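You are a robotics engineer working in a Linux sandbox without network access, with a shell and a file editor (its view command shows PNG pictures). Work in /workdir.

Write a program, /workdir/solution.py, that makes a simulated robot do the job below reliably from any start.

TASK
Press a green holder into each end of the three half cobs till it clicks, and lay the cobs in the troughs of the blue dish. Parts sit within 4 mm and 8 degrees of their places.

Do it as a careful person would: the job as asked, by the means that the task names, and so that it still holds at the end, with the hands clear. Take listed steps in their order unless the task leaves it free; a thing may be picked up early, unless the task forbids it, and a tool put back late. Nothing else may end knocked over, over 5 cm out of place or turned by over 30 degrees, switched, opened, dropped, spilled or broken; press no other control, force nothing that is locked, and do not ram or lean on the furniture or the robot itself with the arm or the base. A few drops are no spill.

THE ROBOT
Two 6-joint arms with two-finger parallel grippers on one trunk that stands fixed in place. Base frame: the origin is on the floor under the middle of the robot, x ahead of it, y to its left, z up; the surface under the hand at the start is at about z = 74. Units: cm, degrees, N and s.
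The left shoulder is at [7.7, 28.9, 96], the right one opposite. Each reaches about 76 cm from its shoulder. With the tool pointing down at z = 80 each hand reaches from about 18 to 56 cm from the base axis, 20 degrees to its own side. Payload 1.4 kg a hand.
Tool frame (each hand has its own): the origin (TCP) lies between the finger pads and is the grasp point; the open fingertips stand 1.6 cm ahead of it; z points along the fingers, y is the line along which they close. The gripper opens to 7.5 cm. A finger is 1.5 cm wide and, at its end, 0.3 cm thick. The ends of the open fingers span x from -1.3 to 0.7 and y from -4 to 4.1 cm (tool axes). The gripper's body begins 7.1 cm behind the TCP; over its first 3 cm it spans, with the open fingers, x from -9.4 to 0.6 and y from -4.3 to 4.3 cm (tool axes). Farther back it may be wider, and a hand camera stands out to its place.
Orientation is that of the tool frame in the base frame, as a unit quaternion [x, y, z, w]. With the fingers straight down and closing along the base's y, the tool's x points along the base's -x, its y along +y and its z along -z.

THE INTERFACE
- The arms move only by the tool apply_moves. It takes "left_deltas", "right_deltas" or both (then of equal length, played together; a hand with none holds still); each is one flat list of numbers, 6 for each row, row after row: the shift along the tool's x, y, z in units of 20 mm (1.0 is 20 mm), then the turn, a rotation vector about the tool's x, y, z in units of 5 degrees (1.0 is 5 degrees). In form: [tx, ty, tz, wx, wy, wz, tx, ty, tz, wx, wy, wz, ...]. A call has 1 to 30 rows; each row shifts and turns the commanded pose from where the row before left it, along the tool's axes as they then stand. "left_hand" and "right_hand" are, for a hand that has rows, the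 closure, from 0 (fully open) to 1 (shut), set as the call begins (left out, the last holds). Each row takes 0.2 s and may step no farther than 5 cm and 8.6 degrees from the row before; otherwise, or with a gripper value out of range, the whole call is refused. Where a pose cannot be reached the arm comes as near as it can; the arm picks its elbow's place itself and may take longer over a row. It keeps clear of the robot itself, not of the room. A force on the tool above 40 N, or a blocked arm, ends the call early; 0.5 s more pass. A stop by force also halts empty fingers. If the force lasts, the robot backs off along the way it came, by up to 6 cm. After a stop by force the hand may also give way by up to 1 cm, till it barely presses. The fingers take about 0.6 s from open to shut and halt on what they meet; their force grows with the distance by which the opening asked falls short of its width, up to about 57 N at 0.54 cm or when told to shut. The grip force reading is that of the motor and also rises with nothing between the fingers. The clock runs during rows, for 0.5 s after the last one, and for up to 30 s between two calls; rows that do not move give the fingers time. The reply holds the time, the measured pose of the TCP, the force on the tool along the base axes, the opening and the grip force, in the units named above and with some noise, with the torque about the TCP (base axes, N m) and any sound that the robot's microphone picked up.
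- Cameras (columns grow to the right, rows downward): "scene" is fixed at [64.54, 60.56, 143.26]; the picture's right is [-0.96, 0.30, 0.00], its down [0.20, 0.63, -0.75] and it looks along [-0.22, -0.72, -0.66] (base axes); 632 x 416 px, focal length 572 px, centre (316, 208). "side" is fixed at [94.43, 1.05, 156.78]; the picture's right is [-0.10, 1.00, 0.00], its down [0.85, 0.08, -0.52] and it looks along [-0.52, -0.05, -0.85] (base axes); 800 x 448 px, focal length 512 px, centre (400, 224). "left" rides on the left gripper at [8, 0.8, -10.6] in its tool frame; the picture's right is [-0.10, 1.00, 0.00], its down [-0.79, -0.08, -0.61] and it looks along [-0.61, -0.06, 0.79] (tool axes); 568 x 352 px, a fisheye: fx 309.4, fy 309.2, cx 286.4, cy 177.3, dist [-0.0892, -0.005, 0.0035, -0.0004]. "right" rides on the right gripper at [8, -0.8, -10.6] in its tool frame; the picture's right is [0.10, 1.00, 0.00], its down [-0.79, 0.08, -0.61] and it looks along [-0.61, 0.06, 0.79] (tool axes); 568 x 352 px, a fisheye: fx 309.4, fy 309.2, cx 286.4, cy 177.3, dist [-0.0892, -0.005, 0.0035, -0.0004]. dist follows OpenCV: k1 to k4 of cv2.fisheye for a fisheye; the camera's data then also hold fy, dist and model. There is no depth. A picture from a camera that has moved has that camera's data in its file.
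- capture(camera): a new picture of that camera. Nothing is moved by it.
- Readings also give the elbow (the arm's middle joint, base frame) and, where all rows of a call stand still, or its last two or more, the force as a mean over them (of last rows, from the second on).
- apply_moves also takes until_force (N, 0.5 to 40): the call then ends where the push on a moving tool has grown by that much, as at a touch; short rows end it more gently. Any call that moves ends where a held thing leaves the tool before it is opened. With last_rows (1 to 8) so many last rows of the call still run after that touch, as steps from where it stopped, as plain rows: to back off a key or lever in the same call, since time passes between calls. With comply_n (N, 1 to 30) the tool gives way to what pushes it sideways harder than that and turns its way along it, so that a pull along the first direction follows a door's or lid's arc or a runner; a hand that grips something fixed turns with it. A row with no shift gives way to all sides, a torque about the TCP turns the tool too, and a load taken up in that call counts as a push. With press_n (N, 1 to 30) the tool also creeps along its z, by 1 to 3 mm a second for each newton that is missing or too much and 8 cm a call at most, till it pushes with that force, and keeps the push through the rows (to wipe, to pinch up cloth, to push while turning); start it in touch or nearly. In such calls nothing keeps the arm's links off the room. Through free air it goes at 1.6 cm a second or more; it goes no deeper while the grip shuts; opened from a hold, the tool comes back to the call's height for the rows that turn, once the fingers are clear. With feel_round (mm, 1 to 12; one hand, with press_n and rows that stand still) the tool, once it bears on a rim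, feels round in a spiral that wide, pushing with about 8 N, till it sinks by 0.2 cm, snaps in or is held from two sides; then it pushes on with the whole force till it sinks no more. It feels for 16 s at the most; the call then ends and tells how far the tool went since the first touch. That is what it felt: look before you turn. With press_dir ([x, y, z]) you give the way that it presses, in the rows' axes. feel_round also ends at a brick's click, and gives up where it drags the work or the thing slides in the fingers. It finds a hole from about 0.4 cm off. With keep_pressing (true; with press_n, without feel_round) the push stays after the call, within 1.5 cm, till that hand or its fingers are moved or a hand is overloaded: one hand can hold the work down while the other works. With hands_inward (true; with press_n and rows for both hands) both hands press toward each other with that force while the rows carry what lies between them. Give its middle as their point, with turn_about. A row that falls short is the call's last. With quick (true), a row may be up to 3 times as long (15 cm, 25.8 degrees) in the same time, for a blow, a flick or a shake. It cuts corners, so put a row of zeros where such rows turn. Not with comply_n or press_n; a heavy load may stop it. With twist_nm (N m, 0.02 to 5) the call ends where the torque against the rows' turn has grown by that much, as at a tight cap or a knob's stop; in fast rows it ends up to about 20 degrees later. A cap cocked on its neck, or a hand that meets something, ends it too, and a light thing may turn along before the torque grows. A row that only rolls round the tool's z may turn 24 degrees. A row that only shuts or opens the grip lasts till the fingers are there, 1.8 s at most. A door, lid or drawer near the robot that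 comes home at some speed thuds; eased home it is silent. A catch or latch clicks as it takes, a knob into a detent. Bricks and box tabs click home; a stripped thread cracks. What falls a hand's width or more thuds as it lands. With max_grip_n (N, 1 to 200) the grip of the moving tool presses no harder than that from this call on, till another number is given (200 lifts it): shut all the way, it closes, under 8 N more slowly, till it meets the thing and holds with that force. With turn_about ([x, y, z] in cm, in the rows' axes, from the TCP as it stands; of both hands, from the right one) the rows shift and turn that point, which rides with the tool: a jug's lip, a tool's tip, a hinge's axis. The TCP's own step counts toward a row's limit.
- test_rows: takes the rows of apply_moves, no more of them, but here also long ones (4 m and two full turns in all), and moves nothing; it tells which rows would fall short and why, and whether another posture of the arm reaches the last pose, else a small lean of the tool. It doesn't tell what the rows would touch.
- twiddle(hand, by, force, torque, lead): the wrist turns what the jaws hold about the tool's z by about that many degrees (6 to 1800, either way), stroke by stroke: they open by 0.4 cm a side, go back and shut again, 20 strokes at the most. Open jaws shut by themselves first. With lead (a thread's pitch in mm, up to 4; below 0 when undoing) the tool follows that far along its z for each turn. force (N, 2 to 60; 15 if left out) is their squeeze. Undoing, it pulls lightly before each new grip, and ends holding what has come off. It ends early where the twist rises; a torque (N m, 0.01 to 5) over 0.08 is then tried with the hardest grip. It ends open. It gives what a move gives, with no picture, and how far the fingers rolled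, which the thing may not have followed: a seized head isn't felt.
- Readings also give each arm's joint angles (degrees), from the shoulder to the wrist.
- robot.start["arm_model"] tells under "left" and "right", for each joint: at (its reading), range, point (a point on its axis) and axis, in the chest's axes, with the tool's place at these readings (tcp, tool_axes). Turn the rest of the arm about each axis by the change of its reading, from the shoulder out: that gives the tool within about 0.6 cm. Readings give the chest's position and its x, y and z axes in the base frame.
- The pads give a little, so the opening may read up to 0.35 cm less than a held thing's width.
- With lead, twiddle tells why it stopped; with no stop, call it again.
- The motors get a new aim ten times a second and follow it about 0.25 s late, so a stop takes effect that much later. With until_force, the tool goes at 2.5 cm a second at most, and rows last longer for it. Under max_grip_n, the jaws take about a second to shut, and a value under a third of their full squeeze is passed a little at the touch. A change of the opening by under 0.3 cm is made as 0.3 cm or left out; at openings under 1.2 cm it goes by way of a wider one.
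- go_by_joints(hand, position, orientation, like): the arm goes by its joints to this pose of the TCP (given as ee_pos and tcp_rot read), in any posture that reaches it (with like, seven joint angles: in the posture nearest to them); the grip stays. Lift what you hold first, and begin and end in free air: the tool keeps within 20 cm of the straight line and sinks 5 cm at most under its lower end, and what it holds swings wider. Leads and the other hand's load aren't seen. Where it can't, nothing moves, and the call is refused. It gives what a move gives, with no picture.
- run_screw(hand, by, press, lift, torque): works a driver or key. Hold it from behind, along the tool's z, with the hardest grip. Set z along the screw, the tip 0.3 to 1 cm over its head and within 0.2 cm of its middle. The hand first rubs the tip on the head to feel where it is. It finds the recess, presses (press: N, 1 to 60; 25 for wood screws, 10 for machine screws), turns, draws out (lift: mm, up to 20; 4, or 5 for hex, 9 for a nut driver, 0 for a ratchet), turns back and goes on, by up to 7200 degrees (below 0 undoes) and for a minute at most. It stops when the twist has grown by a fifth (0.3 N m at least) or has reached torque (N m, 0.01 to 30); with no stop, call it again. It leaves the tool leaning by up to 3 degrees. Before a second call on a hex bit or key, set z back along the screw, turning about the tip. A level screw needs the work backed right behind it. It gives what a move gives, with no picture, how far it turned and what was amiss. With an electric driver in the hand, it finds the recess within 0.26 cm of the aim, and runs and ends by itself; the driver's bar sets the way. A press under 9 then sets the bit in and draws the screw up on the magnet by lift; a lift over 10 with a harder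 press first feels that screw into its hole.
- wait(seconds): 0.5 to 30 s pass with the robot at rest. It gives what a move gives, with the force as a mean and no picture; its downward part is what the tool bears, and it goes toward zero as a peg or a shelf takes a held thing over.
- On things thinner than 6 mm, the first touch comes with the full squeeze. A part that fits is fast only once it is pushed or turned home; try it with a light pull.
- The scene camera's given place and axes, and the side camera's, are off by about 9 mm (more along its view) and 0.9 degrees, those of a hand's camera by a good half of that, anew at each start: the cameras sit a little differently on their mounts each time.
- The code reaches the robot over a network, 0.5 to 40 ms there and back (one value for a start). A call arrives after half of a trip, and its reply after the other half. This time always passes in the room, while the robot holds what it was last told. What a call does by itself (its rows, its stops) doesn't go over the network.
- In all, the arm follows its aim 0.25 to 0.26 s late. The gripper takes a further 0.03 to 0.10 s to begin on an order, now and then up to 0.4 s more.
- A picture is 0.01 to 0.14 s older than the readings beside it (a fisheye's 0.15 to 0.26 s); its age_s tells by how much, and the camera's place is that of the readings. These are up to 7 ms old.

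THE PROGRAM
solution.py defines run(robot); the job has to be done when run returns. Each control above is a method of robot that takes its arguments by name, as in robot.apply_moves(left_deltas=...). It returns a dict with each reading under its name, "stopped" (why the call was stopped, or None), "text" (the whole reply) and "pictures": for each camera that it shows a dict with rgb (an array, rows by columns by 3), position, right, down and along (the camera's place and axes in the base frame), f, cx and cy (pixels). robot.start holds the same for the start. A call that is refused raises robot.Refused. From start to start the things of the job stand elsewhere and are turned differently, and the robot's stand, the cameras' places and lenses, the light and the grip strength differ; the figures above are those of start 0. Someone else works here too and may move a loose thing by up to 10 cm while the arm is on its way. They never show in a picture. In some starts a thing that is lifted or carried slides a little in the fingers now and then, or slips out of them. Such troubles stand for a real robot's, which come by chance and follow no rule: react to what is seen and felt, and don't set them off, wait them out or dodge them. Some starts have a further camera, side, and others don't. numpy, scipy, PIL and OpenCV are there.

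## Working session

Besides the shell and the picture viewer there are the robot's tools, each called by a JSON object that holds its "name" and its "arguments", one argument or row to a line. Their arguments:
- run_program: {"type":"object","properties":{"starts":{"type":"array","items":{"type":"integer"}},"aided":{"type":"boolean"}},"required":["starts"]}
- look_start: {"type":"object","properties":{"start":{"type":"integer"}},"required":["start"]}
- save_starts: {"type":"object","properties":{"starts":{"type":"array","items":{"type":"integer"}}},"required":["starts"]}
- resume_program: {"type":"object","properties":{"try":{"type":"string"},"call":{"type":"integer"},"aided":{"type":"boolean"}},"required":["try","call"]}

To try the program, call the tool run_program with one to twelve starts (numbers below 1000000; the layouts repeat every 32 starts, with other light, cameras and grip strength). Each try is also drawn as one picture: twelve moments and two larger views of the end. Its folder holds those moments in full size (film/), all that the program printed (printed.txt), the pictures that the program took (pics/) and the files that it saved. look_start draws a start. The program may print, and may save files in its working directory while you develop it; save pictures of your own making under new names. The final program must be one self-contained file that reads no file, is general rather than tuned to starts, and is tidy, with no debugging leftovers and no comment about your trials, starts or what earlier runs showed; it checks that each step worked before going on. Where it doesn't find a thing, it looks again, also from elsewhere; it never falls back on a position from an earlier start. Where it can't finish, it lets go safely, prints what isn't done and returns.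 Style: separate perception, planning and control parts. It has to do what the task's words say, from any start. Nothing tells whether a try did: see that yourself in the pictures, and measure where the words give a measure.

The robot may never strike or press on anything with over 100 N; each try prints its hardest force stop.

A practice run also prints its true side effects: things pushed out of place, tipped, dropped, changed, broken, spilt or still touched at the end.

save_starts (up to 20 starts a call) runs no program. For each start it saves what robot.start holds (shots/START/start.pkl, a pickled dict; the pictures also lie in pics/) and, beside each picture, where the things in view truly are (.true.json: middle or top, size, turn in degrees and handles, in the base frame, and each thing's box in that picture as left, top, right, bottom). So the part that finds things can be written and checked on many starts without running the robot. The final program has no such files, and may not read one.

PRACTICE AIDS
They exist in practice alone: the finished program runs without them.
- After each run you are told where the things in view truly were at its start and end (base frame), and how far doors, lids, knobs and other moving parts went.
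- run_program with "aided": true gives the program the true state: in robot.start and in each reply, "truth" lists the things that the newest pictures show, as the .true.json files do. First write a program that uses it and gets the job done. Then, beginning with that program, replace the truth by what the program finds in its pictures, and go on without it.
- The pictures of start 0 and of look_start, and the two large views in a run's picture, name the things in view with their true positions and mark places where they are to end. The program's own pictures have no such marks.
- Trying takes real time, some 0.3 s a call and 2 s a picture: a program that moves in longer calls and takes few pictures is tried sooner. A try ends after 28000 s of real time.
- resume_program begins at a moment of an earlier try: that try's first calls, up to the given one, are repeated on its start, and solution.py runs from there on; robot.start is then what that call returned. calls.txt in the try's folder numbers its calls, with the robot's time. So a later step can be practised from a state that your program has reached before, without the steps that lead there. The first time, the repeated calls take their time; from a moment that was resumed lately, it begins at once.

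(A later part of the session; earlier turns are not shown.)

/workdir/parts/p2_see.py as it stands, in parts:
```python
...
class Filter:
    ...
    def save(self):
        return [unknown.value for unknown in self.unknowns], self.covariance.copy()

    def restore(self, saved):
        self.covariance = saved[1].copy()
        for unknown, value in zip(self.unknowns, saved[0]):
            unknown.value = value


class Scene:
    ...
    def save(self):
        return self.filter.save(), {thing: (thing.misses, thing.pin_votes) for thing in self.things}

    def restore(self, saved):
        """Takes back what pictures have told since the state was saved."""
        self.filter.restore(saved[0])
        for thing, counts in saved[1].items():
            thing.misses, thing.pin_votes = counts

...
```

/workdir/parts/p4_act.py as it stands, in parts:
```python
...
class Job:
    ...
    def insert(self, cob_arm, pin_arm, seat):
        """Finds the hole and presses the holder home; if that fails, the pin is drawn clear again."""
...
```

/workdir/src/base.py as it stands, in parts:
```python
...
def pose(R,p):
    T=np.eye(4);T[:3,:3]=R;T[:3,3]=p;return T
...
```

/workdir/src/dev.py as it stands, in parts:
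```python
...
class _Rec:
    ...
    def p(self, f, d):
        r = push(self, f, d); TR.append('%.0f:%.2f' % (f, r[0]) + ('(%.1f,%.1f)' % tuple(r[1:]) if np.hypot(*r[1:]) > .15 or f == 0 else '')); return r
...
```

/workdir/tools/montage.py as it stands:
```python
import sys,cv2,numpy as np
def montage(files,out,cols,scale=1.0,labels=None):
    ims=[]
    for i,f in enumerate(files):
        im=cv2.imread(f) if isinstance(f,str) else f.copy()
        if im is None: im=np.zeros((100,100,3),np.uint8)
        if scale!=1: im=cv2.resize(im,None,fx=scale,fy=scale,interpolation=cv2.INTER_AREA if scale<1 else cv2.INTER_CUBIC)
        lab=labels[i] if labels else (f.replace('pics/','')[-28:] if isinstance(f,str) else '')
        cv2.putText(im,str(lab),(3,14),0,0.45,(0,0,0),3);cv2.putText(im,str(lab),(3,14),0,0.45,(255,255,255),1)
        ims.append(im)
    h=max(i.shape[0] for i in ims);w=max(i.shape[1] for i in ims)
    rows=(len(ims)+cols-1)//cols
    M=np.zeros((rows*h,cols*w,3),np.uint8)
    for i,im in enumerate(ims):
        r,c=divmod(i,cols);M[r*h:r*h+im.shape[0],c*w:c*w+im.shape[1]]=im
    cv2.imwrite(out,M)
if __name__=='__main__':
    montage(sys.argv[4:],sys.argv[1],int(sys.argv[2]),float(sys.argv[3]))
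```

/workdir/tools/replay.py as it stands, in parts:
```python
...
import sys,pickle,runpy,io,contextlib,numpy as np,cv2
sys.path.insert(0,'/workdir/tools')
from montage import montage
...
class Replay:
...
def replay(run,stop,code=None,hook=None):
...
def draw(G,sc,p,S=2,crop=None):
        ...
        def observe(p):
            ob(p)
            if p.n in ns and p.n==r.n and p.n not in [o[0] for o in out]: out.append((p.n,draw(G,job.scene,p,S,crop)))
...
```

View /tmp/a.png

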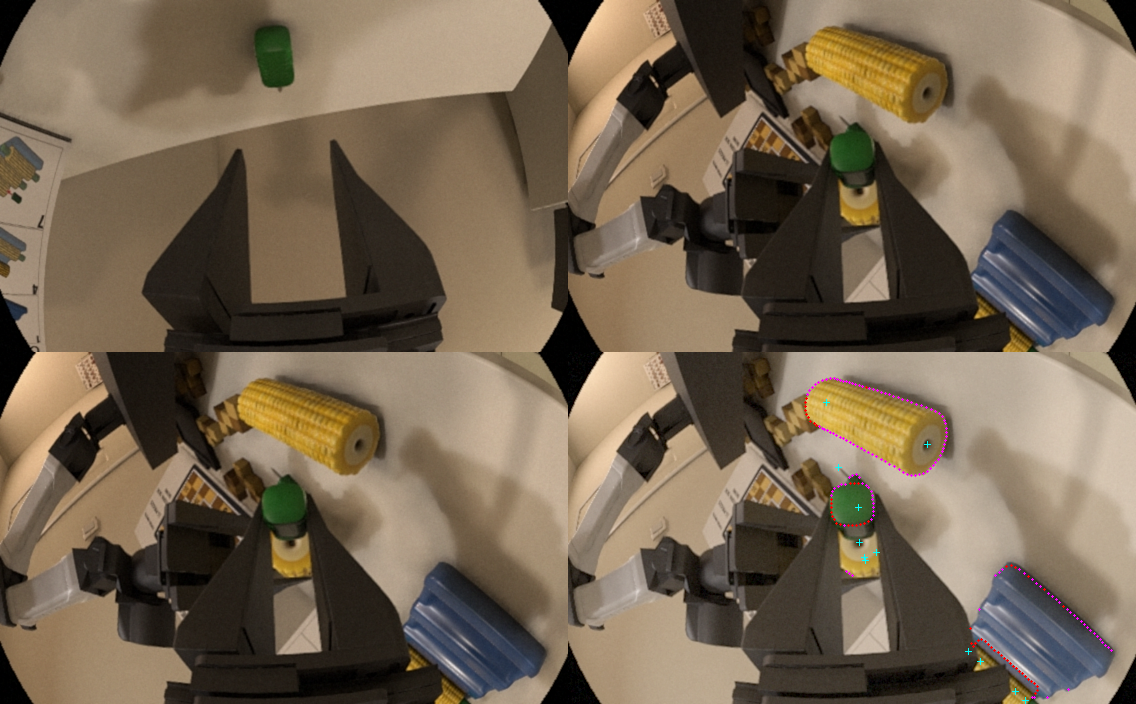

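```bash
cd /workdir && cat parts/p3_plan.py
```

```text
# ======================================================================================
# Planning: grips, places, meetings of the hands and the ways between them
# ======================================================================================

HOVER = 5.0             # height above a grip or a place from which the hand comes straight down
STANDOFF = 6.0          # how far out of its seat a holder starts, and the open hand ends
ROOMY = 1.2             # gap kept on the way,
ARMS_APART = 3.3        # and the wider one from the other arm
JOINT_LEVERS = np.array([45, 45, 35, 22, 18, 12])
PRESS_FORCE = 27.0
SERVO_LAG_LIMIT = .46   # a joint that lags its aim by much more counts as blocked
VIEW_ABOVE_FINGERS = 12 * DEG
LOOK_FLOOR = TABLE + 9
CROSSED_ROLLS = np.radians([90, -90])   # of the holder against the cob; these keep the two hands best apart
ANY_ROLL = np.radians([45, 90, 135, -45, -90, -135])
RAKE_HOVER = 3.0
RAKE_CONTACTS = np.array([(-.75, .6, -.5), (-.4, .5, .2), (-.1, .4, .85), (.1, .3, 1.4)])     # on a shut finger's back


class Grips:
    """Ways to grip a lying thing: tool poses in its frame, with the opening to come in with.

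    A row holds: the side of the tool (along its x) to which the thing's +x points, how far the
    fingers slant toward that +x, where along the axis they grip, how far the hand leans round
    the axis, a half turn of the thing or none, the opening, and a penalty.
    """

    def __init__(self, rows, depth):
        self.rows, self.depth = rows, depth
        side, self.slant, self.along, lean, turned, self.opening, penalty = rows.T
        self.penalty = penalty - penalty.min(initial=np.inf)
        slant, lean = self.slant * DEG, lean * DEG
        down_x, down_z = -side * np.sin(slant), np.cos(slant)
        deep = depth - np.abs(np.sin(lean)) * self.opening / 2
        back = (deep - .485 * np.abs(down_x)) / (.5 * down_x + down_z)
        self.tools = (rot(Z, turned * np.pi) @ shift(self.along) @ rot(X, lean) @ rot(Y, -slant)
                      @ rot(Z, np.pi * (side > 0)) @ rot(Y, np.pi) @ shift(back / 2 - TIP[X], 0, back - TIP[Z]))

    def only(self, mask):
        return Grips(self.rows[mask], self.depth)


def grip_rows(side, slants, best, alongs, leans, turns, openings):
    rows = grid([side], slants, alongs, leans, turns, openings)
    penalty = (abs(rows[:, 1] - best) / 25 + abs(rows[:, 2] - alongs[0]) + abs(rows[:, 3]) / 10
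               + (openings[0] - rows[:, 5]) / 2)
    return np.c_[rows, penalty]


# For pressing, the pin points away from the hand's camera, which then sees the hole just beyond it.
PRESS_GRIPS = Grips(grip_rows(-1, (13, 20, 27, 34, 40), 23, (-.3,), (0,), (0,), (4, 2.9)), .65)
COB_GRIPS = Grips(grip_rows(-1, (0, 8, 15, 22, 30), 12, (0,), (0,), (0, 1), (6.6, 5.6)), 1.1)
LAYING_GRIPS = Grips(grip_rows(-1, (0, 8, 15, 22, 30, 36, 42), 12, (0, -1.2, -2.4, -3.5), (0, -10, 10), (0, 1),
                               (6.6, 5.6)), 1.1)
LAYING_ROLLS = rot(X, np.radians([0, -6, 6]))
CARRY_GRIPS = {
    HOLDER: Grips(np.concatenate([grip_rows(side, (-42, -35, -25, -12, 0, 12, 25, 35, 42), 0, (0, -.9, .9),
                                            (0, -12, 12, -22, 22), (0,), (3.6, 2.7)) for side in (-1, 1)]), .65),
    COB: Grips(grip_rows(-1, (-30, -15, 0, 15, 30, 40), 10, (0, -2, 2), (0, -12, 12), (0, 1), (6.6, 5.6)), 1.5)}


@dataclass
class Grip:
    tool: np.ndarray
    opening: float
    slant: float
    score: float


@dataclass
class Rake:
    """A stroke of the shut fingers, laid over the far edge of a holder."""
    arm: Arm
    tool: np.ndarray
    pull: np.ndarray
    lane: list      # the bodies that hand and holder sweep


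@dataclass
class Meeting:
    """Where the cob is held for a press, and the seat of the holder in the cob's frame."""
    cob: np.ndarray
    seat: np.ndarray


class Planner:
    def __init__(self, scene):
        self.scene = scene
        self.random = np.random.default_rng(0)
        self.looks = {arm: [rest(arm)] for arm in scene.arms}
        self.lanes = []     # bodies that things are not to be put into: the lanes kept for raking,
        self.shunned = []   # and places where putting something down has failed

    # ---- what is free

    def obstacles(self, ignore=()):
        lying = [thing for thing in self.scene.things if thing.arm is None and thing not in ignore]
        return TORSO + self.scene.fixtures + [body for thing in lying for body in thing.bodies()]

    def laid_cobs(self):
        """The bodies that will stand in the dish when the job is done."""
        parts = [(COB, np.eye(4))] + [(HOLDER, mouth(end) @ SEATED) for end in (-1, 1)]
        return [(solid, trough @ local) for trough in self.scene.troughs() for kind, local in parts for solid in kind.solids]

    def reach_of(self, arm, joints=None, opening=None, loaded=True):
        """The bodies of an arm and of what it carries."""
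        bodies = arm.bodies(joints, opening)
        if loaded and arm.load:
            bodies += arm.load.bodies(arm.tool(joints) @ arm.load.pose.value)
        return bodies

    def gaps(self, balls, obstacles):
        """Least gap from the obstacles, the table, what may lie beside the parts and the room beyond."""
        height = balls[..., Z] - balls[..., 3] - TABLE
        beside = np.maximum(height - 3, 3.5 - self.scene.outside(balls, self.scene.patch))
        room = -self.scene.outside(balls, self.scene.fence) - balls[..., 3]
        return np.minimum(np.minimum(np.minimum(height, beside), room).min(-1), clearance(balls, obstacles))

    def rate(self, arm, tools, openings, obstacles, lift=HOVER, leeway=False):
        """Score for coming straight down to each tool pose; -inf where that cannot be done."""
        joints = arm.solve(shift(z=np.array([0, lift / 2, lift]))[:, None] @ tools)
        slack = arm.slack(joints).min(0)
        score = np.full(len(tools), -np.inf)
        able = np.flatnonzero(slack > (0 if leeway else 3 * DEG))
        if able.size:
            gap = self.gaps(balls_of(arm.bodies(joints[:, able], openings[able])), obstacles).min(0) + .1 * leeway
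            score[able] = np.where(gap > .08, np.minimum(slack[able] / DEG, 18) / 9 + 4 * np.minimum(gap, .3), -np.inf)
        return score

    # ---- grips and places

    def grips(self, arm, thing, grips, place=None, more_obstacles=()):
        """The grips by which the arm can take a thing, or leave it at a place, best first."""
        place = thing.place() if place is None else place
        tools = upright(place) @ grips.tools
        score = self.rate(arm, tools, grips.opening, [*self.obstacles([thing]), *more_obstacles]) - grips.penalty
        return [Grip(grips.tools[k], grips.opening[k], grips.slant[k], score[k])
                for k in np.argsort(-score) if np.isfinite(score[k])]

    def laying_grips(self, arm, cob, grips, trough):
        """Those of the cob grips with which the arm can also lay the cob in the trough."""
        tools = (shift(z=.35) @ trough @ LAYING_ROLLS[:, None] @ grips.tools).reshape(-1, 4, 4)
        score = self.rate(arm, tools, np.full(len(tools), release_opening(cob)), self.obstacles([cob]))
        either_way_round = np.isfinite(score).reshape(len(LAYING_ROLLS), -1, 2, 2).any((0, 2))
        return grips.only(either_way_round.repeat(2, 0).ravel())

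    def laying_place(self, arm):
        """The pose in a free trough, far ones first, at which the arm can best leave its cob; or None."""
        places = [trough @ roll @ rot(Z, turn) @ arm.load.roll for trough in self.scene.free_troughs(arm.load)
                  for roll in LAYING_ROLLS for turn in (0, np.pi)]
        places = np.reshape(places, (-1, 4, 4))
        return self.best_place(arm, places, np.linalg.norm(places[:, :2, 3], axis=1) / 2 - 8 * abs(places[:, Z, Y]))

    def best_place(self, arm, places, bonus=0):
        """The place, of several, at which the arm can best leave what it holds."""
        if not len(places):
            return None
        tools = shift(z=.35) @ places @ inverse(arm.load.pose.value)
        score = self.rate(arm, tools, np.full(len(tools), release_opening(arm.load)), self.obstacles()) + bonus
        return places[np.argmax(score)] if np.isfinite(score.max()) else None

    def free_spots(self, thing):
        """Poses on the table among the parts at which a thing would lie free, and their gaps."""
        spots = self.scene.patch_points(2.0)
        turns = np.arange(24) * 15 * DEG
        poses = (shift(*spots.T, TABLE + thing.kind.half_size[Z])[:, None] @ rot(Z, turns)).reshape(-1, 4, 4)
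        balls = balls_of(thing.bodies(poses))
        gap = clearance(balls, self.obstacles([thing]) + self.laid_cobs() + self.lanes + self.shunned)
        free = (gap > 1.5) & (self.scene.outside(balls, self.scene.patch).max(-1) < -1)
        return poses[free], gap[free]

    def staging(self, thing, giver, tools, taker, wanted):
        """A free spot to which the giver, by one of its tool poses, can bring a thing for the taker.

        Returns the index of the tool pose and the spot, or None.
        """
        spots, gap = self.free_spots(thing)
        if not len(spots) or not len(tools) or not len(wanted.tools):
            return None
        ease = lambda arm, poses: np.minimum(arm.slack(arm.solve(spots[:, None] @ poses)) / DEG, 20) / 9
        wide = wanted.only(wanted.opening == wanted.opening.max())
        giving = ease(giver, tools) - .15 * np.arange(len(tools))
        distance = np.linalg.norm(spots[:, :2, 3] - thing.place()[:2, 3], axis=1)
        score = (ease(taker, wide.tools) - wide.penalty).max(1) + giving.max(1) + gap / 3 - distance / 40
        opening = np.array([release_opening(thing)])
        for k in np.argsort(-score)[:240:3]:
            for j in np.argsort(-giving[k])[:3]:
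                tool = shift(z=.15) @ spots[k] @ tools[j]
                if np.isfinite(self.rate(giver, tool[None], opening, self.obstacles([thing]))[0]):
                    taken = self.grips(taker, thing, wanted, spots[k])
                    if taken and taken[0].score > 1:
                        return j, spots[k]
        return None

    def relay(self, thing, taker, wanted, givers):
        """(arm, grip, spot): a move of the thing after which the taker can grip it as wanted, or is nearer to that."""
        carry = CARRY_GRIPS[thing.kind]
        options = [(arm, self.grips(arm, thing, carry)) for arm in givers]
        options = sorted([option for option in options if option[1]], key=lambda option: -option[1][0].score)
        for second_hand in (False, True):
            for giver, grips in options:
                grips = list({(grip.slant, grip.tool[0, 0] > 0): grip for grip in grips[::-1]}.values())
                grips.sort(key=lambda grip: -grip.score)
                tools = np.array([grip.tool for grip in grips[:8]])
                goal = (giver, carry.only(carry.penalty < .5)) if second_hand else (taker, wanted)
                found = None if second_hand and grips[0].score > 2 else self.staging(thing, giver, tools, *goal)
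                if found:
                    return giver, grips[found[0]], found[1]
        return None

    def ease_of_grip(self, holder, more_obstacles=()):
        """The score of the best grip by which any arm can pick a holder up."""
        return max((grip.score for arm in self.scene.arms
                    for grip in self.grips(arm, holder, CARRY_GRIPS[HOLDER], None, more_obstacles)), default=-np.inf)

    def beyond_grip(self):
        """The holders that no arm can pick up, at least once the dish is filled; nearest first."""
        far = [holder for holder in self.scene.loose(HOLDER) if np.isinf(self.ease_of_grip(holder, self.laid_cobs()))]
        return sorted(far, key=lambda holder: 10 * holder.failures
                      + min(np.linalg.norm((holder.place() - arm.root.value)[:3, 3]) for arm in self.scene.arms))

    def rake(self, holder, arms, ignore=()):
        """The best stroke that draws a holder nearer; None if there is none."""
        obstacles = self.obstacles([holder, *ignore])
        place = holder.place()
        best, best_score = None, -np.inf
        for arm, swerve in itertools.product(arms, (0, -15, 15, -30, 30, -45, 45)):
            way = (place - arm.root.value)[:2, 3]
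            azimuth = np.arctan2(way[Y], way[X]) + swerve * DEG
            tools, penalty = raking_tools(place, azimuth)
            score = self.rate(arm, tools, np.zeros(len(tools)), obstacles, RAKE_HOVER) - penalty
            lane = []
            for length in np.arange(0, 13, 2):
                pull = shift(*-length * rot(Z, azimuth)[:3, X])
                tools, score, penalty = (values[np.isfinite(score)] for values in (tools, score, penalty))
                balls = balls_of(holder.bodies(pull @ place))
                room = clearance(balls, obstacles)
                if not len(tools) or length and (room < .4 or self.scene.outside(balls, self.scene.patch).max() > 1):
                    break
                hands = balls_of(arm.bodies(arm.solve(pull @ tools), np.zeros(len(tools))))
                gap = clearance(hands, obstacles)
                rating = self.rate(arm, pull @ tools, np.zeros(len(tools)), obstacles, RAKE_HOVER) - penalty
                score = np.where(gap > .6, np.minimum(score, rating + np.minimum(gap, 2) - 2), -np.inf)
                total = score.max() + min(room, 2.5) + length * np.cos(swerve * DEG) / 2.5 - abs(swerve) / 30
                lane.append(pull)
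                if length >= 4 and total > best_score:
                    best, best_score = (arm, tools[np.argmax(score)], list(lane)), total
        if best is None:
            return None
        arm, tool, lane = best
        swept = [body for pull in lane[::-2] for body in holder.bodies(pull @ place) + arm.bodies(arm.solve(pull @ tool), 0)]
        return Rake(arm, tool, lane[-1][:3, 3], swept)

    def blockers(self, holders):
        """Keeps lanes for raking the holders, and returns the things that lie in these."""
        movable = self.scene.loose(HOLDER) + self.scene.loose(COB)
        rakes = [self.rake(holder, self.scene.arms, movable) for holder in holders]
        self.lanes = [body for rake in rakes if rake for body in rake.lane]
        return [thing for thing in movable if thing not in holders and clearance(balls_of(thing.bodies()), self.lanes) < 1]

    # ---- the order of the work

    def ready_holders(self, arm):
        """(holder, grip) pairs that the arm can take for pressing, those most in the way of the dish first."""
        dish = inverse(self.scene.dish.place())
        pairs = [(holder, self.grips(arm, holder, PRESS_GRIPS)) for holder in self.scene.loose(HOLDER)]
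        pairs = [(holder, grips[0]) for holder, grips in pairs if grips]
        return sorted(pairs, key=lambda pair: abs((dish @ pair[0].place())[X, 3]) / 8 - pair[1].score
                      + 2 * pair[0].failures)

    def jobs(self):
        """(arm, cob, grips) for the cobs that are not done, cheapest first.

        The grips suit a free trough where that can be had; if not, the cob is gripped anew once it has its holders.
        """
        scene = self.scene
        cobs = [cob for cob in scene.loose(COB) if not scene.is_done(cob)]
        ready = {scene.other(arm): len(self.ready_holders(arm)) + 2 * bool(arm.load) for arm in scene.arms}
        options = []
        for cob in cobs:
            family = LAYING_GRIPS if len(cob.holders) == 2 else COB_GRIPS
            ways = [(arm, family, 3) for arm in scene.arms if family is COB_GRIPS]
            for trough in scene.free_troughs(cob):
                usable = {arm: self.laying_grips(arm, cob, family, trough) for arm in scene.arms}
                usable = {arm: grips for arm, grips in usable.items() if len(grips.tools)}
                ways += [(arm, grips, .6 * len(usable) + abs(grips.along).min() / 4) for arm, grips in usable.items()]
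            for arm, grips, cost in ways:
                direct = self.grips(arm, cob, grips)
                cost += (max(0, 2 - len(cob.holders) - ready[arm]) - 2 * len(cob.holders)
                         + (-direct[0].score / 10 if direct else 1.5) + cob.failures / 2)
                options.append((cost, arm, cob, grips))
        return [option[1:] for option in sorted(options, key=lambda option: option[0])]

    # ---- where the hands meet

    def meeting(self, cob_arm, pin_arm, ends, rolls=CROSSED_ROLLS):
        """Where the hands can bring holder and cob together and press hardest; (end, Meeting) or None."""
        cob, holder = cob_arm.load, pin_arm.load
        seats = [(end, mouth(end) @ SEATED @ rot(X, roll)) for end in ends for roll in rolls]
        spots = self.scene.patch_points(2.0)
        count = 12000
        obstacles = self.obstacles()
        found = []
        for end, seat in seats:
            places = shift(*spots[self.random.integers(len(spots), size=count)].T,
                           self.random.uniform(TABLE + 6, TABLE + 24, count))
            places[:, :3, :3] = Rotation.random(count, random_state=self.random).as_matrix()
            for spread in (1, .5, 0):
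                score, pairs = self.rate_meetings(cob_arm, pin_arm, places, seat, obstacles)
                order = np.argsort(-score)[:40]
                places, score, pairs = places[order], score[order], pairs[:, order]
                if spread:
                    steps = self.random.normal(size=(40 * 40, 6)) * spread * np.array([2.5] * 3 + [10 * DEG] * 3)
                    moved = shift(*steps[:, :3].T)
                    moved[:, :3, :3] = Rotation.from_rotvec(steps[:, 3:]).as_matrix()
                    places = np.r_[places, np.repeat(places, 40, 0) @ moved]
            found += [(value, end, Meeting(place, seat), pairs[:, k])
                      for k, (value, place) in enumerate(zip(score, places)) if np.isfinite(value)]
        for _, end, meeting, (holding, seated, apart) in sorted(found, key=lambda entry: -entry[0]):
            way = np.linspace(seated, apart, 3)
            hand = balls_of(pin_arm.bodies(way, 3.5))
            if clearance(hand, cob_arm.bodies(holding)).min() > .9:
                return end, meeting
        return None

    def rate_meetings(self, cob_arm, pin_arm, places, seat, obstacles):
        """Scores of cob poses for a press, and the joints: cob arm, pin arm seated and pin arm apart."""
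        in_hand = inverse(pin_arm.load.pose.value)
        seats = places @ seat
        joints = np.array([cob_arm.solve(places @ inverse(cob_arm.load.pose.value)), pin_arm.solve(seats @ in_hand),
                           pin_arm.solve(seats @ shift(-STANDOFF) @ in_hand)])
        arms = (cob_arm, pin_arm, pin_arm)
        slack = np.min([arm.slack(angles) for arm, angles in zip(arms, joints)], 0)
        able = np.flatnonzero((slack > 5 * DEG) & (self.scene.outside(places[:, :3, 3], self.scene.patch) < -2))
        score = np.full(len(places), -np.inf)
        slack, lag, aims = slack[able], np.zeros(len(able)), joints[:2].copy()
        for arm, angles, push in ((cob_arm, aims[0], -PRESS_FORCE), (pin_arm, aims[1], PRESS_FORCE)):
            give = joint_torques(arm.frames(angles[able]), seats[able, :3, 3], push * seats[able, :3, X]) / STIFFNESS
            angles[able] += give * (1 + FLEX_SHARE)
            slack = np.minimum(slack, arm.slack(angles[able]) + 4 * DEG)
            lag = np.maximum(lag, np.abs(give).max(-1))
        travel = sum(self.distance(joints[k, able], arms[k].joints()) for k in (0, 2))
        score[able] = (np.minimum(slack / DEG, 20) / 8 - 25 * np.maximum(lag - SERVO_LAG_LIMIT, 0) - 2 * lag
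                       - travel / 80 - (places[able, Z, 3] - TABLE) / 8)
        score[able[slack < 6 * DEG]] = -np.inf
        keep = np.argsort(-score)[:250]
        keep = keep[np.isfinite(score[keep])]
        balls = [balls_of(self.reach_of(arm, angles[keep])) for arm, angles in zip(arms, joints)]
        gap = np.min([self.gaps(some, obstacles) for some in balls], 0)
        thick = [some[:, :sum(len(solid.balls) for _, solid in cob_arm.links)] for some in balls[:2]]
        between = np.linalg.norm(thick[0][:, :, None, :3] - thick[1][:, None, :, :3], axis=-1)
        between = (between - thick[0][:, :, None, 3] - thick[1][:, None, :, 3]).min((1, 2), initial=FAR)
        aimed = [balls_of(arm.bodies(angles[keep] - arm.zero.value)) for arm, angles in zip(arms, aims)]
        gap = np.min([gap - .5, between, *(clearance(some, TORSO) for some in aimed)], 0)
        result = np.full(len(places), -np.inf)
        result[keep] = score[keep] + np.minimum(gap, 2.5) - 20 * (gap < 1)
        return np.where(result > -15, result, -np.inf), joints

    # ---- looking

    def view(self, arm, target):
        """A posture from which the arm's camera sees a point, unlike those of its last looks; or None."""
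        count = 4000
        azimuth, tilt, roll, distance = self.random.uniform((-np.pi, 5 * DEG, -np.pi, 24), (np.pi, 60 * DEG, np.pi, 58),
                                                            (count, 4)).T
        cameras = (shift(*target) @ rot(Z, azimuth) @ rot(Y, np.pi - tilt) @ rot(Z, roll) @ shift(z=-distance)
                   @ rot(X, -VIEW_ABOVE_FINGERS))
        joints = arm.solve(cameras @ inverse(self.scene.cameras[arm.name].value))
        novelty = np.linalg.norm(joints[:, None, 3:] - np.array(self.looks[arm][-8:])[:, 3:], axis=-1).min(1)
        score = 4 * np.minimum(novelty, .7) - distance / 8 - tilt - self.distance(joints, arm.joints()) / 40
        able = np.flatnonzero((arm.slack(joints) > 8 * DEG) & (abs(joints[:, 5]) < 80 * DEG))
        able = able[np.argsort(-score[able])[:300]]
        other = self.reach_of(self.scene.other(arm))
        balls = balls_of(self.reach_of(arm, joints[able]))
        roomy = ((self.gaps(balls, self.obstacles()) > 2.5) & (clearance(balls, other) > ARMS_APART)
                 & ((balls[..., Z] - balls[..., 3]).min(-1) > LOOK_FLOOR))
        for k in able[roomy]:
            if not hidden(cameras[k, :3, 3], np.array([target]), other, 2).any():
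                self.looks[arm].append(joints[k])
                return joints[k]
        return None

    # ---- ways

    @staticmethod
    def distance(first, second):
        return np.linalg.norm((first - second) * JOINT_LEVERS, axis=-1)

    def route(self, arm, goal):
        """Corners, in joint angles, of a free way to the goal; None if none is found."""
        start = arm.joints()
        obstacles, other = self.obstacles(), self.reach_of(self.scene.other(arm))

        def gaps(joints):
            balls = balls_of(self.reach_of(arm, joints))
            return np.minimum(self.gaps(balls, obstacles), clearance(balls, other) * ROOMY / ARMS_APART)

        ends = np.array([start, goal])
        end_gaps = gaps(ends)
        if end_gaps[1] < 0:
            return None

        def free(joints):
            allowed = (end_gaps - .15 + .08 * self.distance(joints[:, None], ends)).min(1)
            return gaps(joints) > np.minimum(ROOMY, allowed)

        def passable(first, second):
            return free(np.linspace(first, second, int(self.distance(first, second) / 1.2) + 2)).all()

        if passable(start, goal):
            return ends
        lifted = arm.solve(shift(z=np.array([2, 5, 9]))[:, None] @ arm.tool(ends)).reshape(-1, 6)
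        for spread in (8, 16, 30):
            along = np.clip(self.random.uniform(-.2, 1.2, (300, 1)), 0, 1)
            scatter = self.random.normal(size=(300, 6)) * self.random.uniform(.2, 1, (300, 1)) * spread / JOINT_LEVERS
            nodes = np.r_[lifted, start + along * (goal - start) + scatter]
            nodes = np.r_[ends, nodes[(arm.slack(nodes) > 2 * DEG) & free(nodes)][:90]]
            cost = self.distance(nodes[:, None], nodes) ** 1.1
            proven = set()
            for _ in range(250):
                before = dijkstra(cost, indices=1, return_predecessors=True)[1]
                if before[0] < 0:
                    break
                way = [0]
                while way[-1] != 1:
                    way.append(before[way[-1]])
                for a, b in zip(way, way[1:]):
                    if (a, b) not in proven and not passable(nodes[a], nodes[b]):
                        cost[a, b] = cost[b, a] = 0
                        break
                    proven.add((a, b))
                else:
                    return nodes[way]
        return None

    def waiting_places(self, arm, needed):
        """Postures, nearest first, in which the arm keeps well clear of the bodies that the other arm needs."""
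        spots = self.scene.patch_points(6.0)
        way = spots - arm.root.value[:2, 3]
        facing = rot(Z, np.arctan2(way[:, Y], way[:, X])) @ rot(Y, 165 * DEG)
        joints = arm.solve(np.concatenate([shift(*spots.T, TABLE + height) @ facing for height in (10, 17)]))
        joints = joints[arm.slack(joints) > 5 * DEG]
        over_floor = np.r_[np.zeros(len(joints)), np.ones(3)]
        joints = np.r_[joints, [rest(arm, swing) for swing in (0, 25, 50)]]
        balls = balls_of(self.reach_of(arm, joints))
        gap = clearance(balls, needed)
        cost = self.distance(joints, arm.joints()) - 25 * gap + over_floor * (200 if arm.load else -20)
        free = (gap > min(ARMS_APART, gap.max() - .2)) & (self.gaps(balls, self.obstacles()) > ROOMY)
        return [joints[k] for k in np.argsort(cost) if free[k]]


def upright(place):
    """The pose of a lying thing, rolled about its axis till its y is level."""
    axis = place[:3, X]
    return shift(*place[:3, 3]) @ rot(Z, heading(place)) @ rot(Y, -np.arcsin(np.clip(axis[Z], -1, 1)))


def raking_tools(place, azimuth):
    """Tool poses, pointing along an azimuth, with a finger's back on the far top edge of a holder; and penalties."""
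    out = rot(Z, azimuth)[:3, X]
    edge = min(np.array(HOLDER.half_size[:2]) / (abs(out @ upright(place)[:3, :2]) + 1e-6)) - .15
    tilt, roll, contact = grid(np.arange(30, 67, 4), (-105, -90, 90, 105), range(len(RAKE_CONTACTS) + 1)).T
    turns = rot(Z, azimuth) @ rot(Y, np.pi - tilt * DEG) @ rot(Z, roll * DEG)
    points = RAKE_CONTACTS[np.minimum(contact, len(RAKE_CONTACTS) - 1).astype(int)]
    points[:, Y] *= -np.sign(turns[:, Z, Y])
    on_top = contact == len(RAKE_CONTACTS)
    touched = place[:3, 3] + np.where(on_top, .3, edge)[:, None] * out + (HOLDER.half_size[Z] - .1) * UP
    return shift(*touched.T) @ turns @ shift(*-points.T), tilt / 20 + (abs(roll) - 90) / 25 + .2 * contact ** 2 + 3 * on_top


def release_opening(thing):
    return 2 * thing.kind.half_size[Y] + 1.1


def rest(arm, swing=0):
    """A posture drawn in, high up in front of the arm's own shoulder, or swung outward by some degrees."""
    return np.radians([swing * arm.side, -10, 108, 62, 0, 0])
```

```bash
cd /workdir && sed -n 288,345p parts/p4_act.py; grep -h "held.*holder" runs/019*/log.txt runs/020*/log.txt runs/022*/log.txt | grep -v "m1.00 w1.7. .* hole other mnan$" | awk '{for(i=1;i<=NF;i++){if($i ~ /^t-?[0-9]/){t=substr($i,2)}; if($i ~ /^m[0-9]/ && m==""){m=substr($i,2)}}; b=int((t+2.5)/5)*5; n[b]++; s[b]+=m; if(m<0.7)l[b]++; m=""} END{for(b in n) print b,n[b],s[b]/n[b],l[b]}' | sort -n
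```

```text
    def look_at(self, arm, target):
        """A picture, in a list, of a point from a new side; none if the arm finds no such place."""
        posture = self.planner.view(arm, target)
        way = None if posture is None else self.planner.route(arm, posture)
        if way is None:
            return []
        self.driver.follow(arm, way[1:], None if arm.load else FULL_OPENING)
        return [self.look(arm)]

    def look_closer(self, target):
        """The same, by whichever arm is better placed for it."""
        arm = min(self.scene.arms, key=lambda arm: np.linalg.norm(target - arm.root.value[:3, 3]) + 30 * bool(arm.load))
        return self.look_at(arm, target) or self.look_at(self.scene.other(arm), target)

    def look_round(self):
        for camera in self.scene.cameras:
            self.scene.observe(self.driver.capture(camera))

    def to_rest(self, arm):
        self.travel(arm, rest(arm))

    def survey(self):
        """Finds the dish, then learns the arms' true geometry and the places of all things from views round it."""
        scene, driver = self.scene, self.driver
        pictures = []
        for swing in (0, 25, -25):
            for arm in scene.arms:
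                driver.follow(arm, [rest(arm, swing)], FULL_OPENING)
            pictures += [driver.capture(camera) for camera in (scene.cameras if swing else scene.fixed)]
            scene.find(pictures if swing else pictures[:1], [DISH])
            if scene.dish in scene.things:
                break
        else:
            raise Trouble('the dish was not found')
        scene.confirm(pictures, [])
        scene.map_patch()
        scene.find_leaflet(pictures)
        for arm in scene.arms:
            for target in scene.around_dish():
                pictures += self.look_at(arm, target)
            self.to_rest(arm)
        scene.find(pictures)
        scene.start_over()
        scene.confirm(pictures, list(scene.things))
        if scene.dish in scene.missing:
            raise Trouble('the dish was not found')
        scene.map_patch()
        scene.find_leaflet(pictures)
        self.surveyed = True

    def hunt(self):
        """Looks for the missing things: from where the cameras are, then where they were last, then all round."""
        scene = self.scene
        self.hunts += 1
        pictures = [self.driver.capture(camera) for camera in scene.cameras]
        targets = [thing.place()[:3, 3] for thing in scene.missing if thing.place()[Z, 3] > TABLE][:2] * 2
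        for target in [None, *targets, *scene.around_dish()]:
            if target is not None:
15 36 0.825 6
20 112 0.879643 3
25 92 0.922391 
30 12 0.863333 
35 30 0.932 
40 42 0.875238 
55 35 0.669714 25
60 16 0.741875 1
```

```bash
cd /workdir && cat > /tmp/v1.py <<'E'
import sys; sys.path.insert(0,'/workdir/tools')
from replay import *
ims=[]
def hook(job,r,G):
    sc=job.scene; ol=sc.observe_load
    def f(p,t):
        if r.n==319:
            ims.append(cv2.resize(np.ascontiguousarray((255*(p.rgb[...,::-1]/255.)**.5).astype(np.uint8))[110:230,230:350],None,fx=4,fy=4,interpolation=cv2.INTER_CUBIC))
            s=sc.save(); sc.observe(p); print('no slide',t.match,t.pose.value[:3,3]); ims.append(draw(G,sc,p,4,(230,110,350,230))); sc.restore(s)
        ol(p,t)
        if r.n==319:
            print('slide',t.match);ims.append(draw(G,sc,p,4,(230,110,350,230)))
            print(p.rgb[150:195:3,284]); print((p.colour[G['HOLDER']]/p.light)[150:195:3,284])
    sc.observe_load=f
job,r,G=replay('022_start5',319,hook=hook)
cv2.imwrite('/tmp/a.png',np.hstack(ims))
E
timeout 300 python3 /tmp/v1.py | tail -22
```

```text
Trouble: a cob is not where it was
no slide 0.36585365853658536 [-0.26  0.    1.45]
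slide 0.6111111111111112
[[ 32  70  23]
 [ 31  72  24]
 [ 34  72  26]
 [ 37  74  28]
 [ 34  70  26]
 [ 30  64  22]
 [ 35  67  26]
 [ 38  48  24]
 [ 61  56  44]
 [ 63  58  44]
 [ 68  61  50]
 [ 66  60  49]
 [ 40  48  26]
 [105  92  62]
 [111  90  59]]
[ 0.49  0.49  0.46  0.45  0.45  0.47  0.43  0.24  0.03  0.05 -0.   -0.    0.21  0.01 -0.06]
```

View /tmp/a.png

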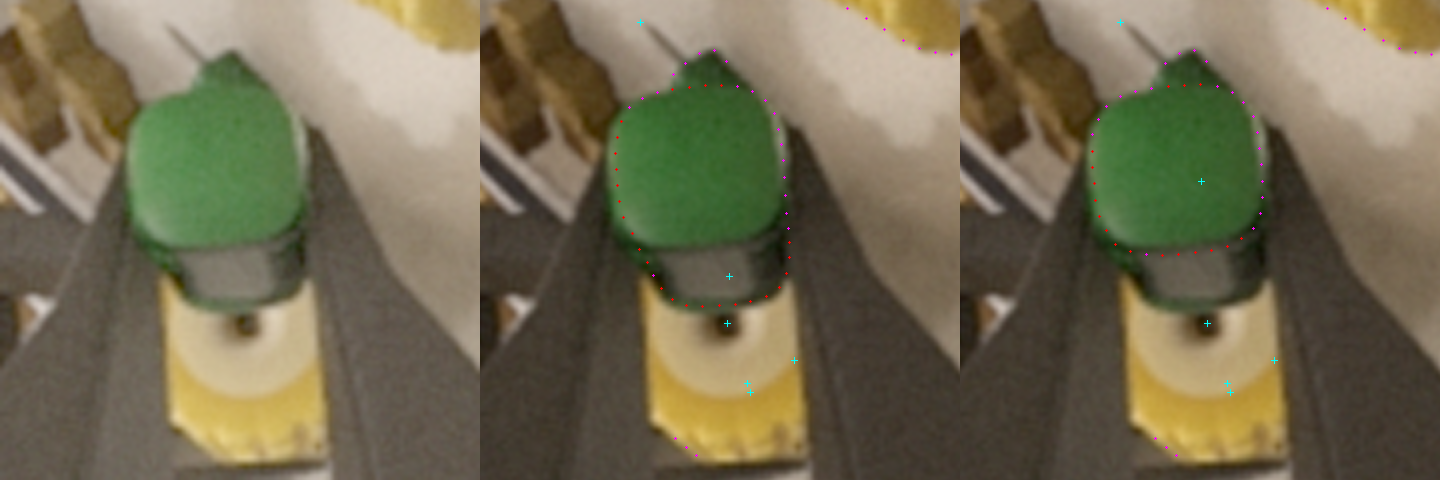

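```bash
cd /workdir && cat > tools/slides.py <<'E'
import glob,re,sys,numpy as np
for f in sorted(glob.glob('/workdir/runs/*/log.txt')):
    if f.split('/')[-2][:3]<(sys.argv[1] if len(sys.argv)>1 else '0'): continue
    last={};kind=None
    for l in open(f):
        m=re.match(r'\d+ t\d+ take (\w) (\w)',l)
        if m: kind=m[2]
        m=re.match(r'\s+attach \[\s*(\S+)\s+(\S+)\s*\] t(\S+)',l)
        if m: last[kind]=np.array([float(x) for x in m.groups()]);first=True
        m=re.match(r'\s+held (\d+) (\w)\w+ m(\S+) w(\S+) \[\s*(\S+)\s+(\S+)\s*\] t(\S+)\s+(true-est \[.*?\])?',l)
        if m and m[2] in last:
            v=np.array([float(x) for x in m.groups()[4:7]]);d=v-last[m[2]]
            if np.hypot(*d[:2])>(.2 if m[2]=='h' else .45) or abs(d[2])>3: print(f.split('/')[-2],m[1],m[2],'m',m[3],'w',m[4],last[m[2]],'->',v,m[8])
            last[m[2]]=v
E
python3 tools/slides.py 015 | cut -c1-150 | head -60; grep -l "does not hold\|left the tool\|slipped" runs/*/log.txt
```

```text
015_start13 100 h m 0.96 w 1.70 [-0.24  1.39 26.9 ] -> [-0.1   1.23 27.9 ] true-est [0.26 0.33 0.04]
015_start13 195 h m 0.85 w 1.70 [-0.21  0.82 -0.1 ] -> [-0.37  0.95 -3.8 ] true-est [ 0.1   0.22 -0.01]
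015_start13 442 h m 0.98 w 1.70 [-0.34  1.26 27.1 ] -> [-0.13  1.32 27.4 ] true-est [0.38 0.23 0.04]
015_start7 46 h m 0.69 w 1.69 [-0.21  0.83 -0.1 ] -> [-0.32  0.97 -7.3 ] true-est [ 0.23 -0.25  0.01]
015_start7 77 h m 0.76 w 1.69 [-0.29  1.23 20.3 ] -> [-0.13  0.95 20.1 ] true-est [ 0.33 -0.49 -0.26]
015_start7 171 h m 0.77 w 1.72 [  0.02   1.24 -12.3 ] -> [-0.03  1.19 -7.2 ] true-est [ 0.26 -0.26  0.13]
015_start7 198 h m 0.98 w 1.71 [-0.13  0.94 -0.  ] -> [-0.09  0.86 -4.2 ] true-est [ 0.41 -0.35 -0.16]
015_start7 232 h m 0.96 w 1.69 [-0.53  1.22 26.4 ] -> [-0.34  1.11 27.6 ] true-est [ 0.13 -0.44 -0.22]
018_start1 52 h m 0.82 w 1.68 [  0.61   1.86 -35.6 ] -> [  0.42   1.78 -36.8 ] true-est [-0.35 -0.16 -0.18]
018_start1 71 h m 0.90 w 1.68 [ 0.38  1.92 25.2 ] -> [ 0.19  1.65 25.6 ] true-est [-0.22 -0.19 -0.12]
018_start15 43 h m 0.91 w 1.72 [  0.07   2.5  -42.8 ] -> [  0.27   2.46 -56.1 ] true-est [ 0.19 -0.28 -0.07]
018_start19 45 h m 0.96 w 1.74 [ 0.17  1.86 -0.1 ] -> [0.37 1.51 0.3 ] true-est [ 0.27 -0.08 -0.22]
018_start20 45 c m 0.59 w 4.45 [ -0.36   1.07 -15.7 ] -> [ -0.45   1.54 -14.8 ] true-est [-0.42  0.27  0.31]
018_start26 43 h m 0.79 w 1.66 [  0.61   1.89 -42.3 ] -> [  0.39   1.57 -40.6 ] true-est [ 0.63  0.06 -0.13]
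019_start1 116 h m 0.90 w 1.72 [-0.38  1.15 20.1 ] -> [-0.31  0.93 18.8 ] true-est [-0.19 -0.37 -0.12]
019_start1 119 h m 0.96 w 1.72 [-0.31  0.93 18.8 ] -> [-0.43  1.12 19.7 ] true-est [-0.3  -0.09  0.05]
019_start15 136 h m 0.91 w 1.70 [-0.43  1.19 27.2 ] -> [-0.24  1.03 25.3 ] true-est [-0.27 -0.21 -0.16]
019_start15 139 h m 0.93 w 1.70 [-0.24  1.03 25.3 ] -> [-0.41  1.28 26.1 ] true-est [-0.41  0.02  0.06]
019_start15 322 h m 0.79 w 1.70 [-0.43  1.15 20.1 ] -> [-0.25  0.9  19.2 ] true-est [-0.3  -0.21 -0.16]
019_start15 448 h m 0.93 w 1.70 [-0.4   1.21 26.7 ] -> [-0.26  0.99 26.  ] true-est [-0.27 -0.23 -0.22]
019_start19 149 h m 0.83 w 1.71 [-0.33  1.41 39.9 ] -> [-0.26  1.22 38.7 ] true-est [ 0.28  0.08 -0.14]
019_start19 291 h m 0.88 w 1.71 [-0.26  0.97 14.2 ] -> [-0.39  1.15 14.6 ] true-est [0.28 0.06 0.04]
019_start19 395 h m 0.88 w 1.71 [-0.34  1.14 20.1 ] -> [-0.22  0.84 18.2 ] true-est [ 0.39  0.11 -0.16]
019_start19 398 h m 0.96 w 1.71 [-0.22  0.84 18.2 ] -> [-0.4   1.12 18.  ] true-est [ 0.29  0.28 -0.04]
019_start19 435 h m 0.90 w 1.71 [-0.37  1.26 27.  ] -> [-0.08  1.04 26.  ] true-est [ 0.16  0.06 -0.21]
019_start20 112 h m 0.85 w 1.69 [-0.31  1.31 40.  ] -> [-0.11  1.05 39.6 ] true-est [-0.08  0.07 -0.1 ]
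019_start20 148 h m 0.95 w 1.69 [-0.26  1.36 40.  ] -> [-0.12  1.15 40.5 ] true-est [-0.01  0.07 -0.01]
019_start20 435 h m 0.92 w 1.69 [-0.36  1.18 20.  ] -> [-0.07  0.96 20.7 ] true-est [-0.18  0.34 -0.13]
019_start20 476 h m 0.80 w 1.69 [-0.42  1.06 20.2 ] -> [-0.2   0.94 21.2 ] true-est [-0.05  0.49 -0.04]
019_start26 154 c m 0.70 w 4.42 [-0.38  0.94 30.5 ] -> [-0.21  1.53 31.5 ] true-est [0.   0.18 0.06]
019_start26 271 h m 0.90 w 1.70 [-0.4   1.22 19.7 ] -> [-0.26  1.06 19.  ] true-est [0.29 0.25 0.02]
019_start26 517 c m 0.77 w 4.45 [-0.59  1.03 30.4 ] -> [-0.17  1.22 31.3 ] true-est [ 0.15  0.35 -0.01]
019_start28 137 h m 0.83 w 1.70 [-0.49  1.17 19.8 ] -> [-0.28  1.01 19.6 ] true-est [ 0.97 -0.   -0.16]
019_start28 429 h m 0.79 w 1.70 [-0.4   1.23 20.3 ] -> [-0.23  0.99 19.8 ] true-est [ 0.83 -0.37 -0.19]
019_start28 470 h m 0.89 w 1.72 [-0.4   1.19 27.4 ] -> [-0.17  0.9  27.  ] true-est [ 0.88 -0.37 -0.31]
020_start0 119 h m 0.96 w 1.70 [-0.42  1.15 27.1 ] -> [-0.25  1.04 27.  ] true-est [ 0.3   0.26 -0.08]
020_start0 216 h m 0.84 w 1.70 [-0.27  1.3  34.3 ] -> [-0.24  1.06 34.6 ] true-est [0.22 0.06 0.08]
020_start0 376 c m 0.77 w 4.45 [ -0.48   0.8  -15.7 ] -> [ -0.3    1.35 -15.2 ] true-est [-0.2  -0.05  0.11]
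020_start0 377 h m 0.98 w 1.70 [-0.32  1.18 20.1 ] -> [-0.17  0.98 19.1 ] true-est [ 0.01 -0.02 -0.02]
020_start14 227 h m 0.79 w 1.71 [-0.31  1.38 40.3 ] -> [-0.22  1.16 40.7 ] true-est [ 0.29 -0.39 -0.2 ]
020_start18 99 h m 0.98 w 1.70 [-0.32  1.23 27.  ] -> [-0.1   1.01 25.9 ] true-est [ 0.1  -0.29 -0.18]
020_start18 138 h m 1.00 w 1.70 [-0.32  1.24 26.9 ] -> [-0.12  1.1  26.2 ] true-est [ 0.05 -0.25 -0.04]
020_start18 235 h m 0.98 w 1.70 [-0.31  1.19 27.1 ] -> [-0.1   0.99 25.8 ] true-est [ 0.14 -0.28 -0.14]
020_start18 276 c m 0.41 w 4.46 [-0.4   0.19  1.3 ] -> [-0.66  0.58  0.5 ] true-est [-0.   -0.14 -0.01]
020_start18 381 h m 0.96 w 1.70 [-0.49  1.28 26.8 ] -> [-0.32  1.11 25.9 ] true-est [ 0.17 -0.3  -0.08]
020_start3 369 h m 0.90 w 1.71 [-0.37  1.09 19.9 ] -> [-0.23  0.86 18.2 ] true-est [ 0.59  0.2  -0.16]
020_start3 405 h m 0.92 w 1.69 [-0.17  1.39 27.  ] -> [-0.11  1.14 26.8 ] true-est [ 0.53 -0.04  0.  ]
020_start31 292 h m 0.91 w 1.71 [-0.23  1.44 33.9 ] -> [-0.11  1.25 33.6 ] true-est [-0.11 -0.33  0.03]
020_start47 330 h m 0.77 w 1.71 [-0.31  1.26 13.3 ] -> [-0.2   1.07 15.8 ] true-est [1.09 0.26 0.01]
020_start47 593 h m 0.76 w 1.71 [-0.32  1.27 26.9 ] -> [-0.09  1.07 26.9 ] true-est [ 0.91  0.08 -0.09]
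020_start5 279 h m 0.98 w 1.70 [-0.33  1.23 19.9 ] -> [-0.19  1.08 19.1 ] true-est [-0.32  0.3  -0.15]
020_start8 80 h m 0.84 w 1.69 [-0.3   1.27 27.  ] -> [-0.22  1.05 26.9 ] true-est [ 0.13  0.36 -0.08]
020_start8 205 h m 0.78 w 1.69 [-0.4   1.13 20.  ] -> [-0.34  0.91 17.1 ] true-est [ 0.01  0.15 -0.25]
020_start8 378 h m 0.84 w 1.69 [-0.39  1.21 27.2 ] -> [-0.24  1.03 26.5 ] true-est [ 0.29  0.01 -0.17]
022_start10 109 h m 0.81 w 1.70 [-0.29  1.23 20.1 ] -> [-2.00e-02  8.60e-01  2.07e+01] true-est [ 0.32 -0.35 -0.18]
022_start10 112 h m 0.77 w 1.70 [-2.00e-02  8.60e-01  2.07e+01] -> [-0.16  1.09 20.8 ] true-est [ 0.22 -0.02 -0.11]
022_start10 144 h m 0.66 w 1.70 [-0.34  1.19 20.  ] -> [-0.27  0.8  13.7 ] true-est [ 0.15 -0.54 -0.25]
022_start10 162 h m 0.71 w 1.70 [-0.26  0.79 14.  ] -> [-0.18  0.87 21.  ] true-est [ 0.26 -0.41 -0.19]
022_start10 240 h m 0.77 w 1.70 [-0.39  1.13 20.3 ] -> [-0.17  0.82 21.3 ] true-est [ 0.16 -0.13 -0.27]
022_start10 276 c m 0.89 w 4.45 [ -0.52   0.71 -15.9 ] -> [ -0.46   1.16 -14.  ] true-est [ 0.21 -0.21 -0.05]
runs/014_start13/log.txt
runs/014_start7/log.txt
runs/015_start13/log.txt
runs/018_start19/log.txt
```

```bash
cd /workdir && for f in 014_start13 014_start7 015_start13 018_start19; do echo == $f; grep -B6 -A1 "does not hold\|left the tool\|slipped" runs/$f/log.txt | cut -c1-170 | head -24; done; grep -h "^   ! " runs/0[12]*/log.txt | sed 's/[0-9.]\+/N/g' | sort | uniq -c | sort -rn | cut -c1-200 | head
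```

```text
== 014_start13
319 t448 recover
319 t448 press L R
   held 321 cob m0.87 w4.12 [1.15 0.01 2.12]  true-est [ 0.39  0.36 -0.22] other mnan
   held 322 holder m0.93 w1.70 [0.38 0.02 0.62]  true-est [ 0.83  0.88 -0.56] other m1.00
   held 326 cob m0.74 w4.10 [1.17 0.01 2.11]  true-est [ 0.48  0.39 -0.16] other mnan
   held 327 holder m1.00 w1.70 [0.33 0.01 0.68]  true-est [ 0.82  0.84 -0.52] other m1.00
   ! 339 stopped in row 5 (left hand): the held thing left the tool; the commanded pose is now the measured one
Trouble: stopped in row 5 (left hand): the held thing left the tool; the commanded pose is now the measured one
340 t473 recover
== 014_start7
1320 t1619 set_aside R
1320 t1619 carry R
   held 1321 cob m0.47 w4.45 [ 0.05 -0.02  0.34]  true-est [ 0.77  0.08 -0.46]
   lying 1335 cob m0.77   true-est [ 0.5  -0.23  0.05] misfit 11.07 9.5
1336 t1639 take R c11[40. 11.] slant22/open6.6/sc2.8
   lying 1337 cob m0.95   true-est [ 0.46 -0.27  0.05] misfit 11.07 8.9
   ! 1344 stopped in row 6 (right hand): the held thing left the tool; the commanded pose is now the measured one
Trouble: stopped in row 6 (right hand): the held thing left the tool; the commanded pose is now the measured one
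1345 t1650 recover
== 015_start13
387 t595 carry L
   held 388 holder m0.92 w1.70 [0.05 1.14] t12.5  true-est [0.18 0.38 0.03] hole
   lying 398 holder m1.00 v1.90  true-est [0.07 0.3  0.  ] 
399 t613 take L c12[21. 48.] slant8/open6.6/sc3.0
   lying 400 cob m0.89   true-est [ 0.11  0.41 -0.05] 
   attach [-0.25  0.67] t8.2
   ! 407 stopped in row 7 (left hand): the held thing left the tool; the commanded pose is now the measured one
Trouble: stopped in row 7 (left hand): the held thing left the tool; the commanded pose is now the measured one
408 t629 recover
== 018_start19
46 t82 carry L
   held 47 holder m0.85 w1.74 [0.38 1.5 ] t1.1  true-est [ 0.22 -0.12 -0.16] hole
   lying 57 holder m0.98 v1.49  true-est [ 0.34  0.17 -0.  ] 
58 t98 take L c13[55. 22.] slant15/open6.6/sc3.0
   lying 60 cob m1.00   true-est [ 0.32 -0.02 -0.04] 
   attach [-0.43  0.4 ] t15.3
   ! 70 stopped in row 6 (left hand): the held thing left the tool; the commanded pose is now the measured one
Trouble: stopped in row 6 (left hand): the held thing left the tool; the commanded pose is now the measured one
71 t120 recover
    139    ! N heard: snap
      4    ! N right hand out of reach, approached as far as the arm can: row N (row N: the arm would meet the robot's body; short by N cm and N degrees)
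      3    ! N stopped in row N (left hand): the held thing left the tool; the commanded pose is now the measured one
      3    ! N stopped in row N (left hand): the arm was blocked (hand on something outside); the commanded pose is now the measured one
      2    ! N stopped in row N (left hand): the arm was blocked; the commanded pose is now the measured one
      2    ! N stopped in row N (left hand): the arm was blocked (forearm on something outside); the commanded pose is now the measured one
      1    ! N stopped in row N (right hand): the held thing left the tool; the commanded pose is now the measured one
      1    ! N stopped in row N (right hand): the force on the tool passed its limit at N N (the readings are from after the stop); the commanded pose is now the measured one
      1    ! N stopped in row N (right hand): the arm was blocked; the commanded pose is now the measured one
      1    ! N stopped in row N (left hand): the force on the tool passed its limit at N N (the readings are from after the stop); the commanded pose is now the measured one
```

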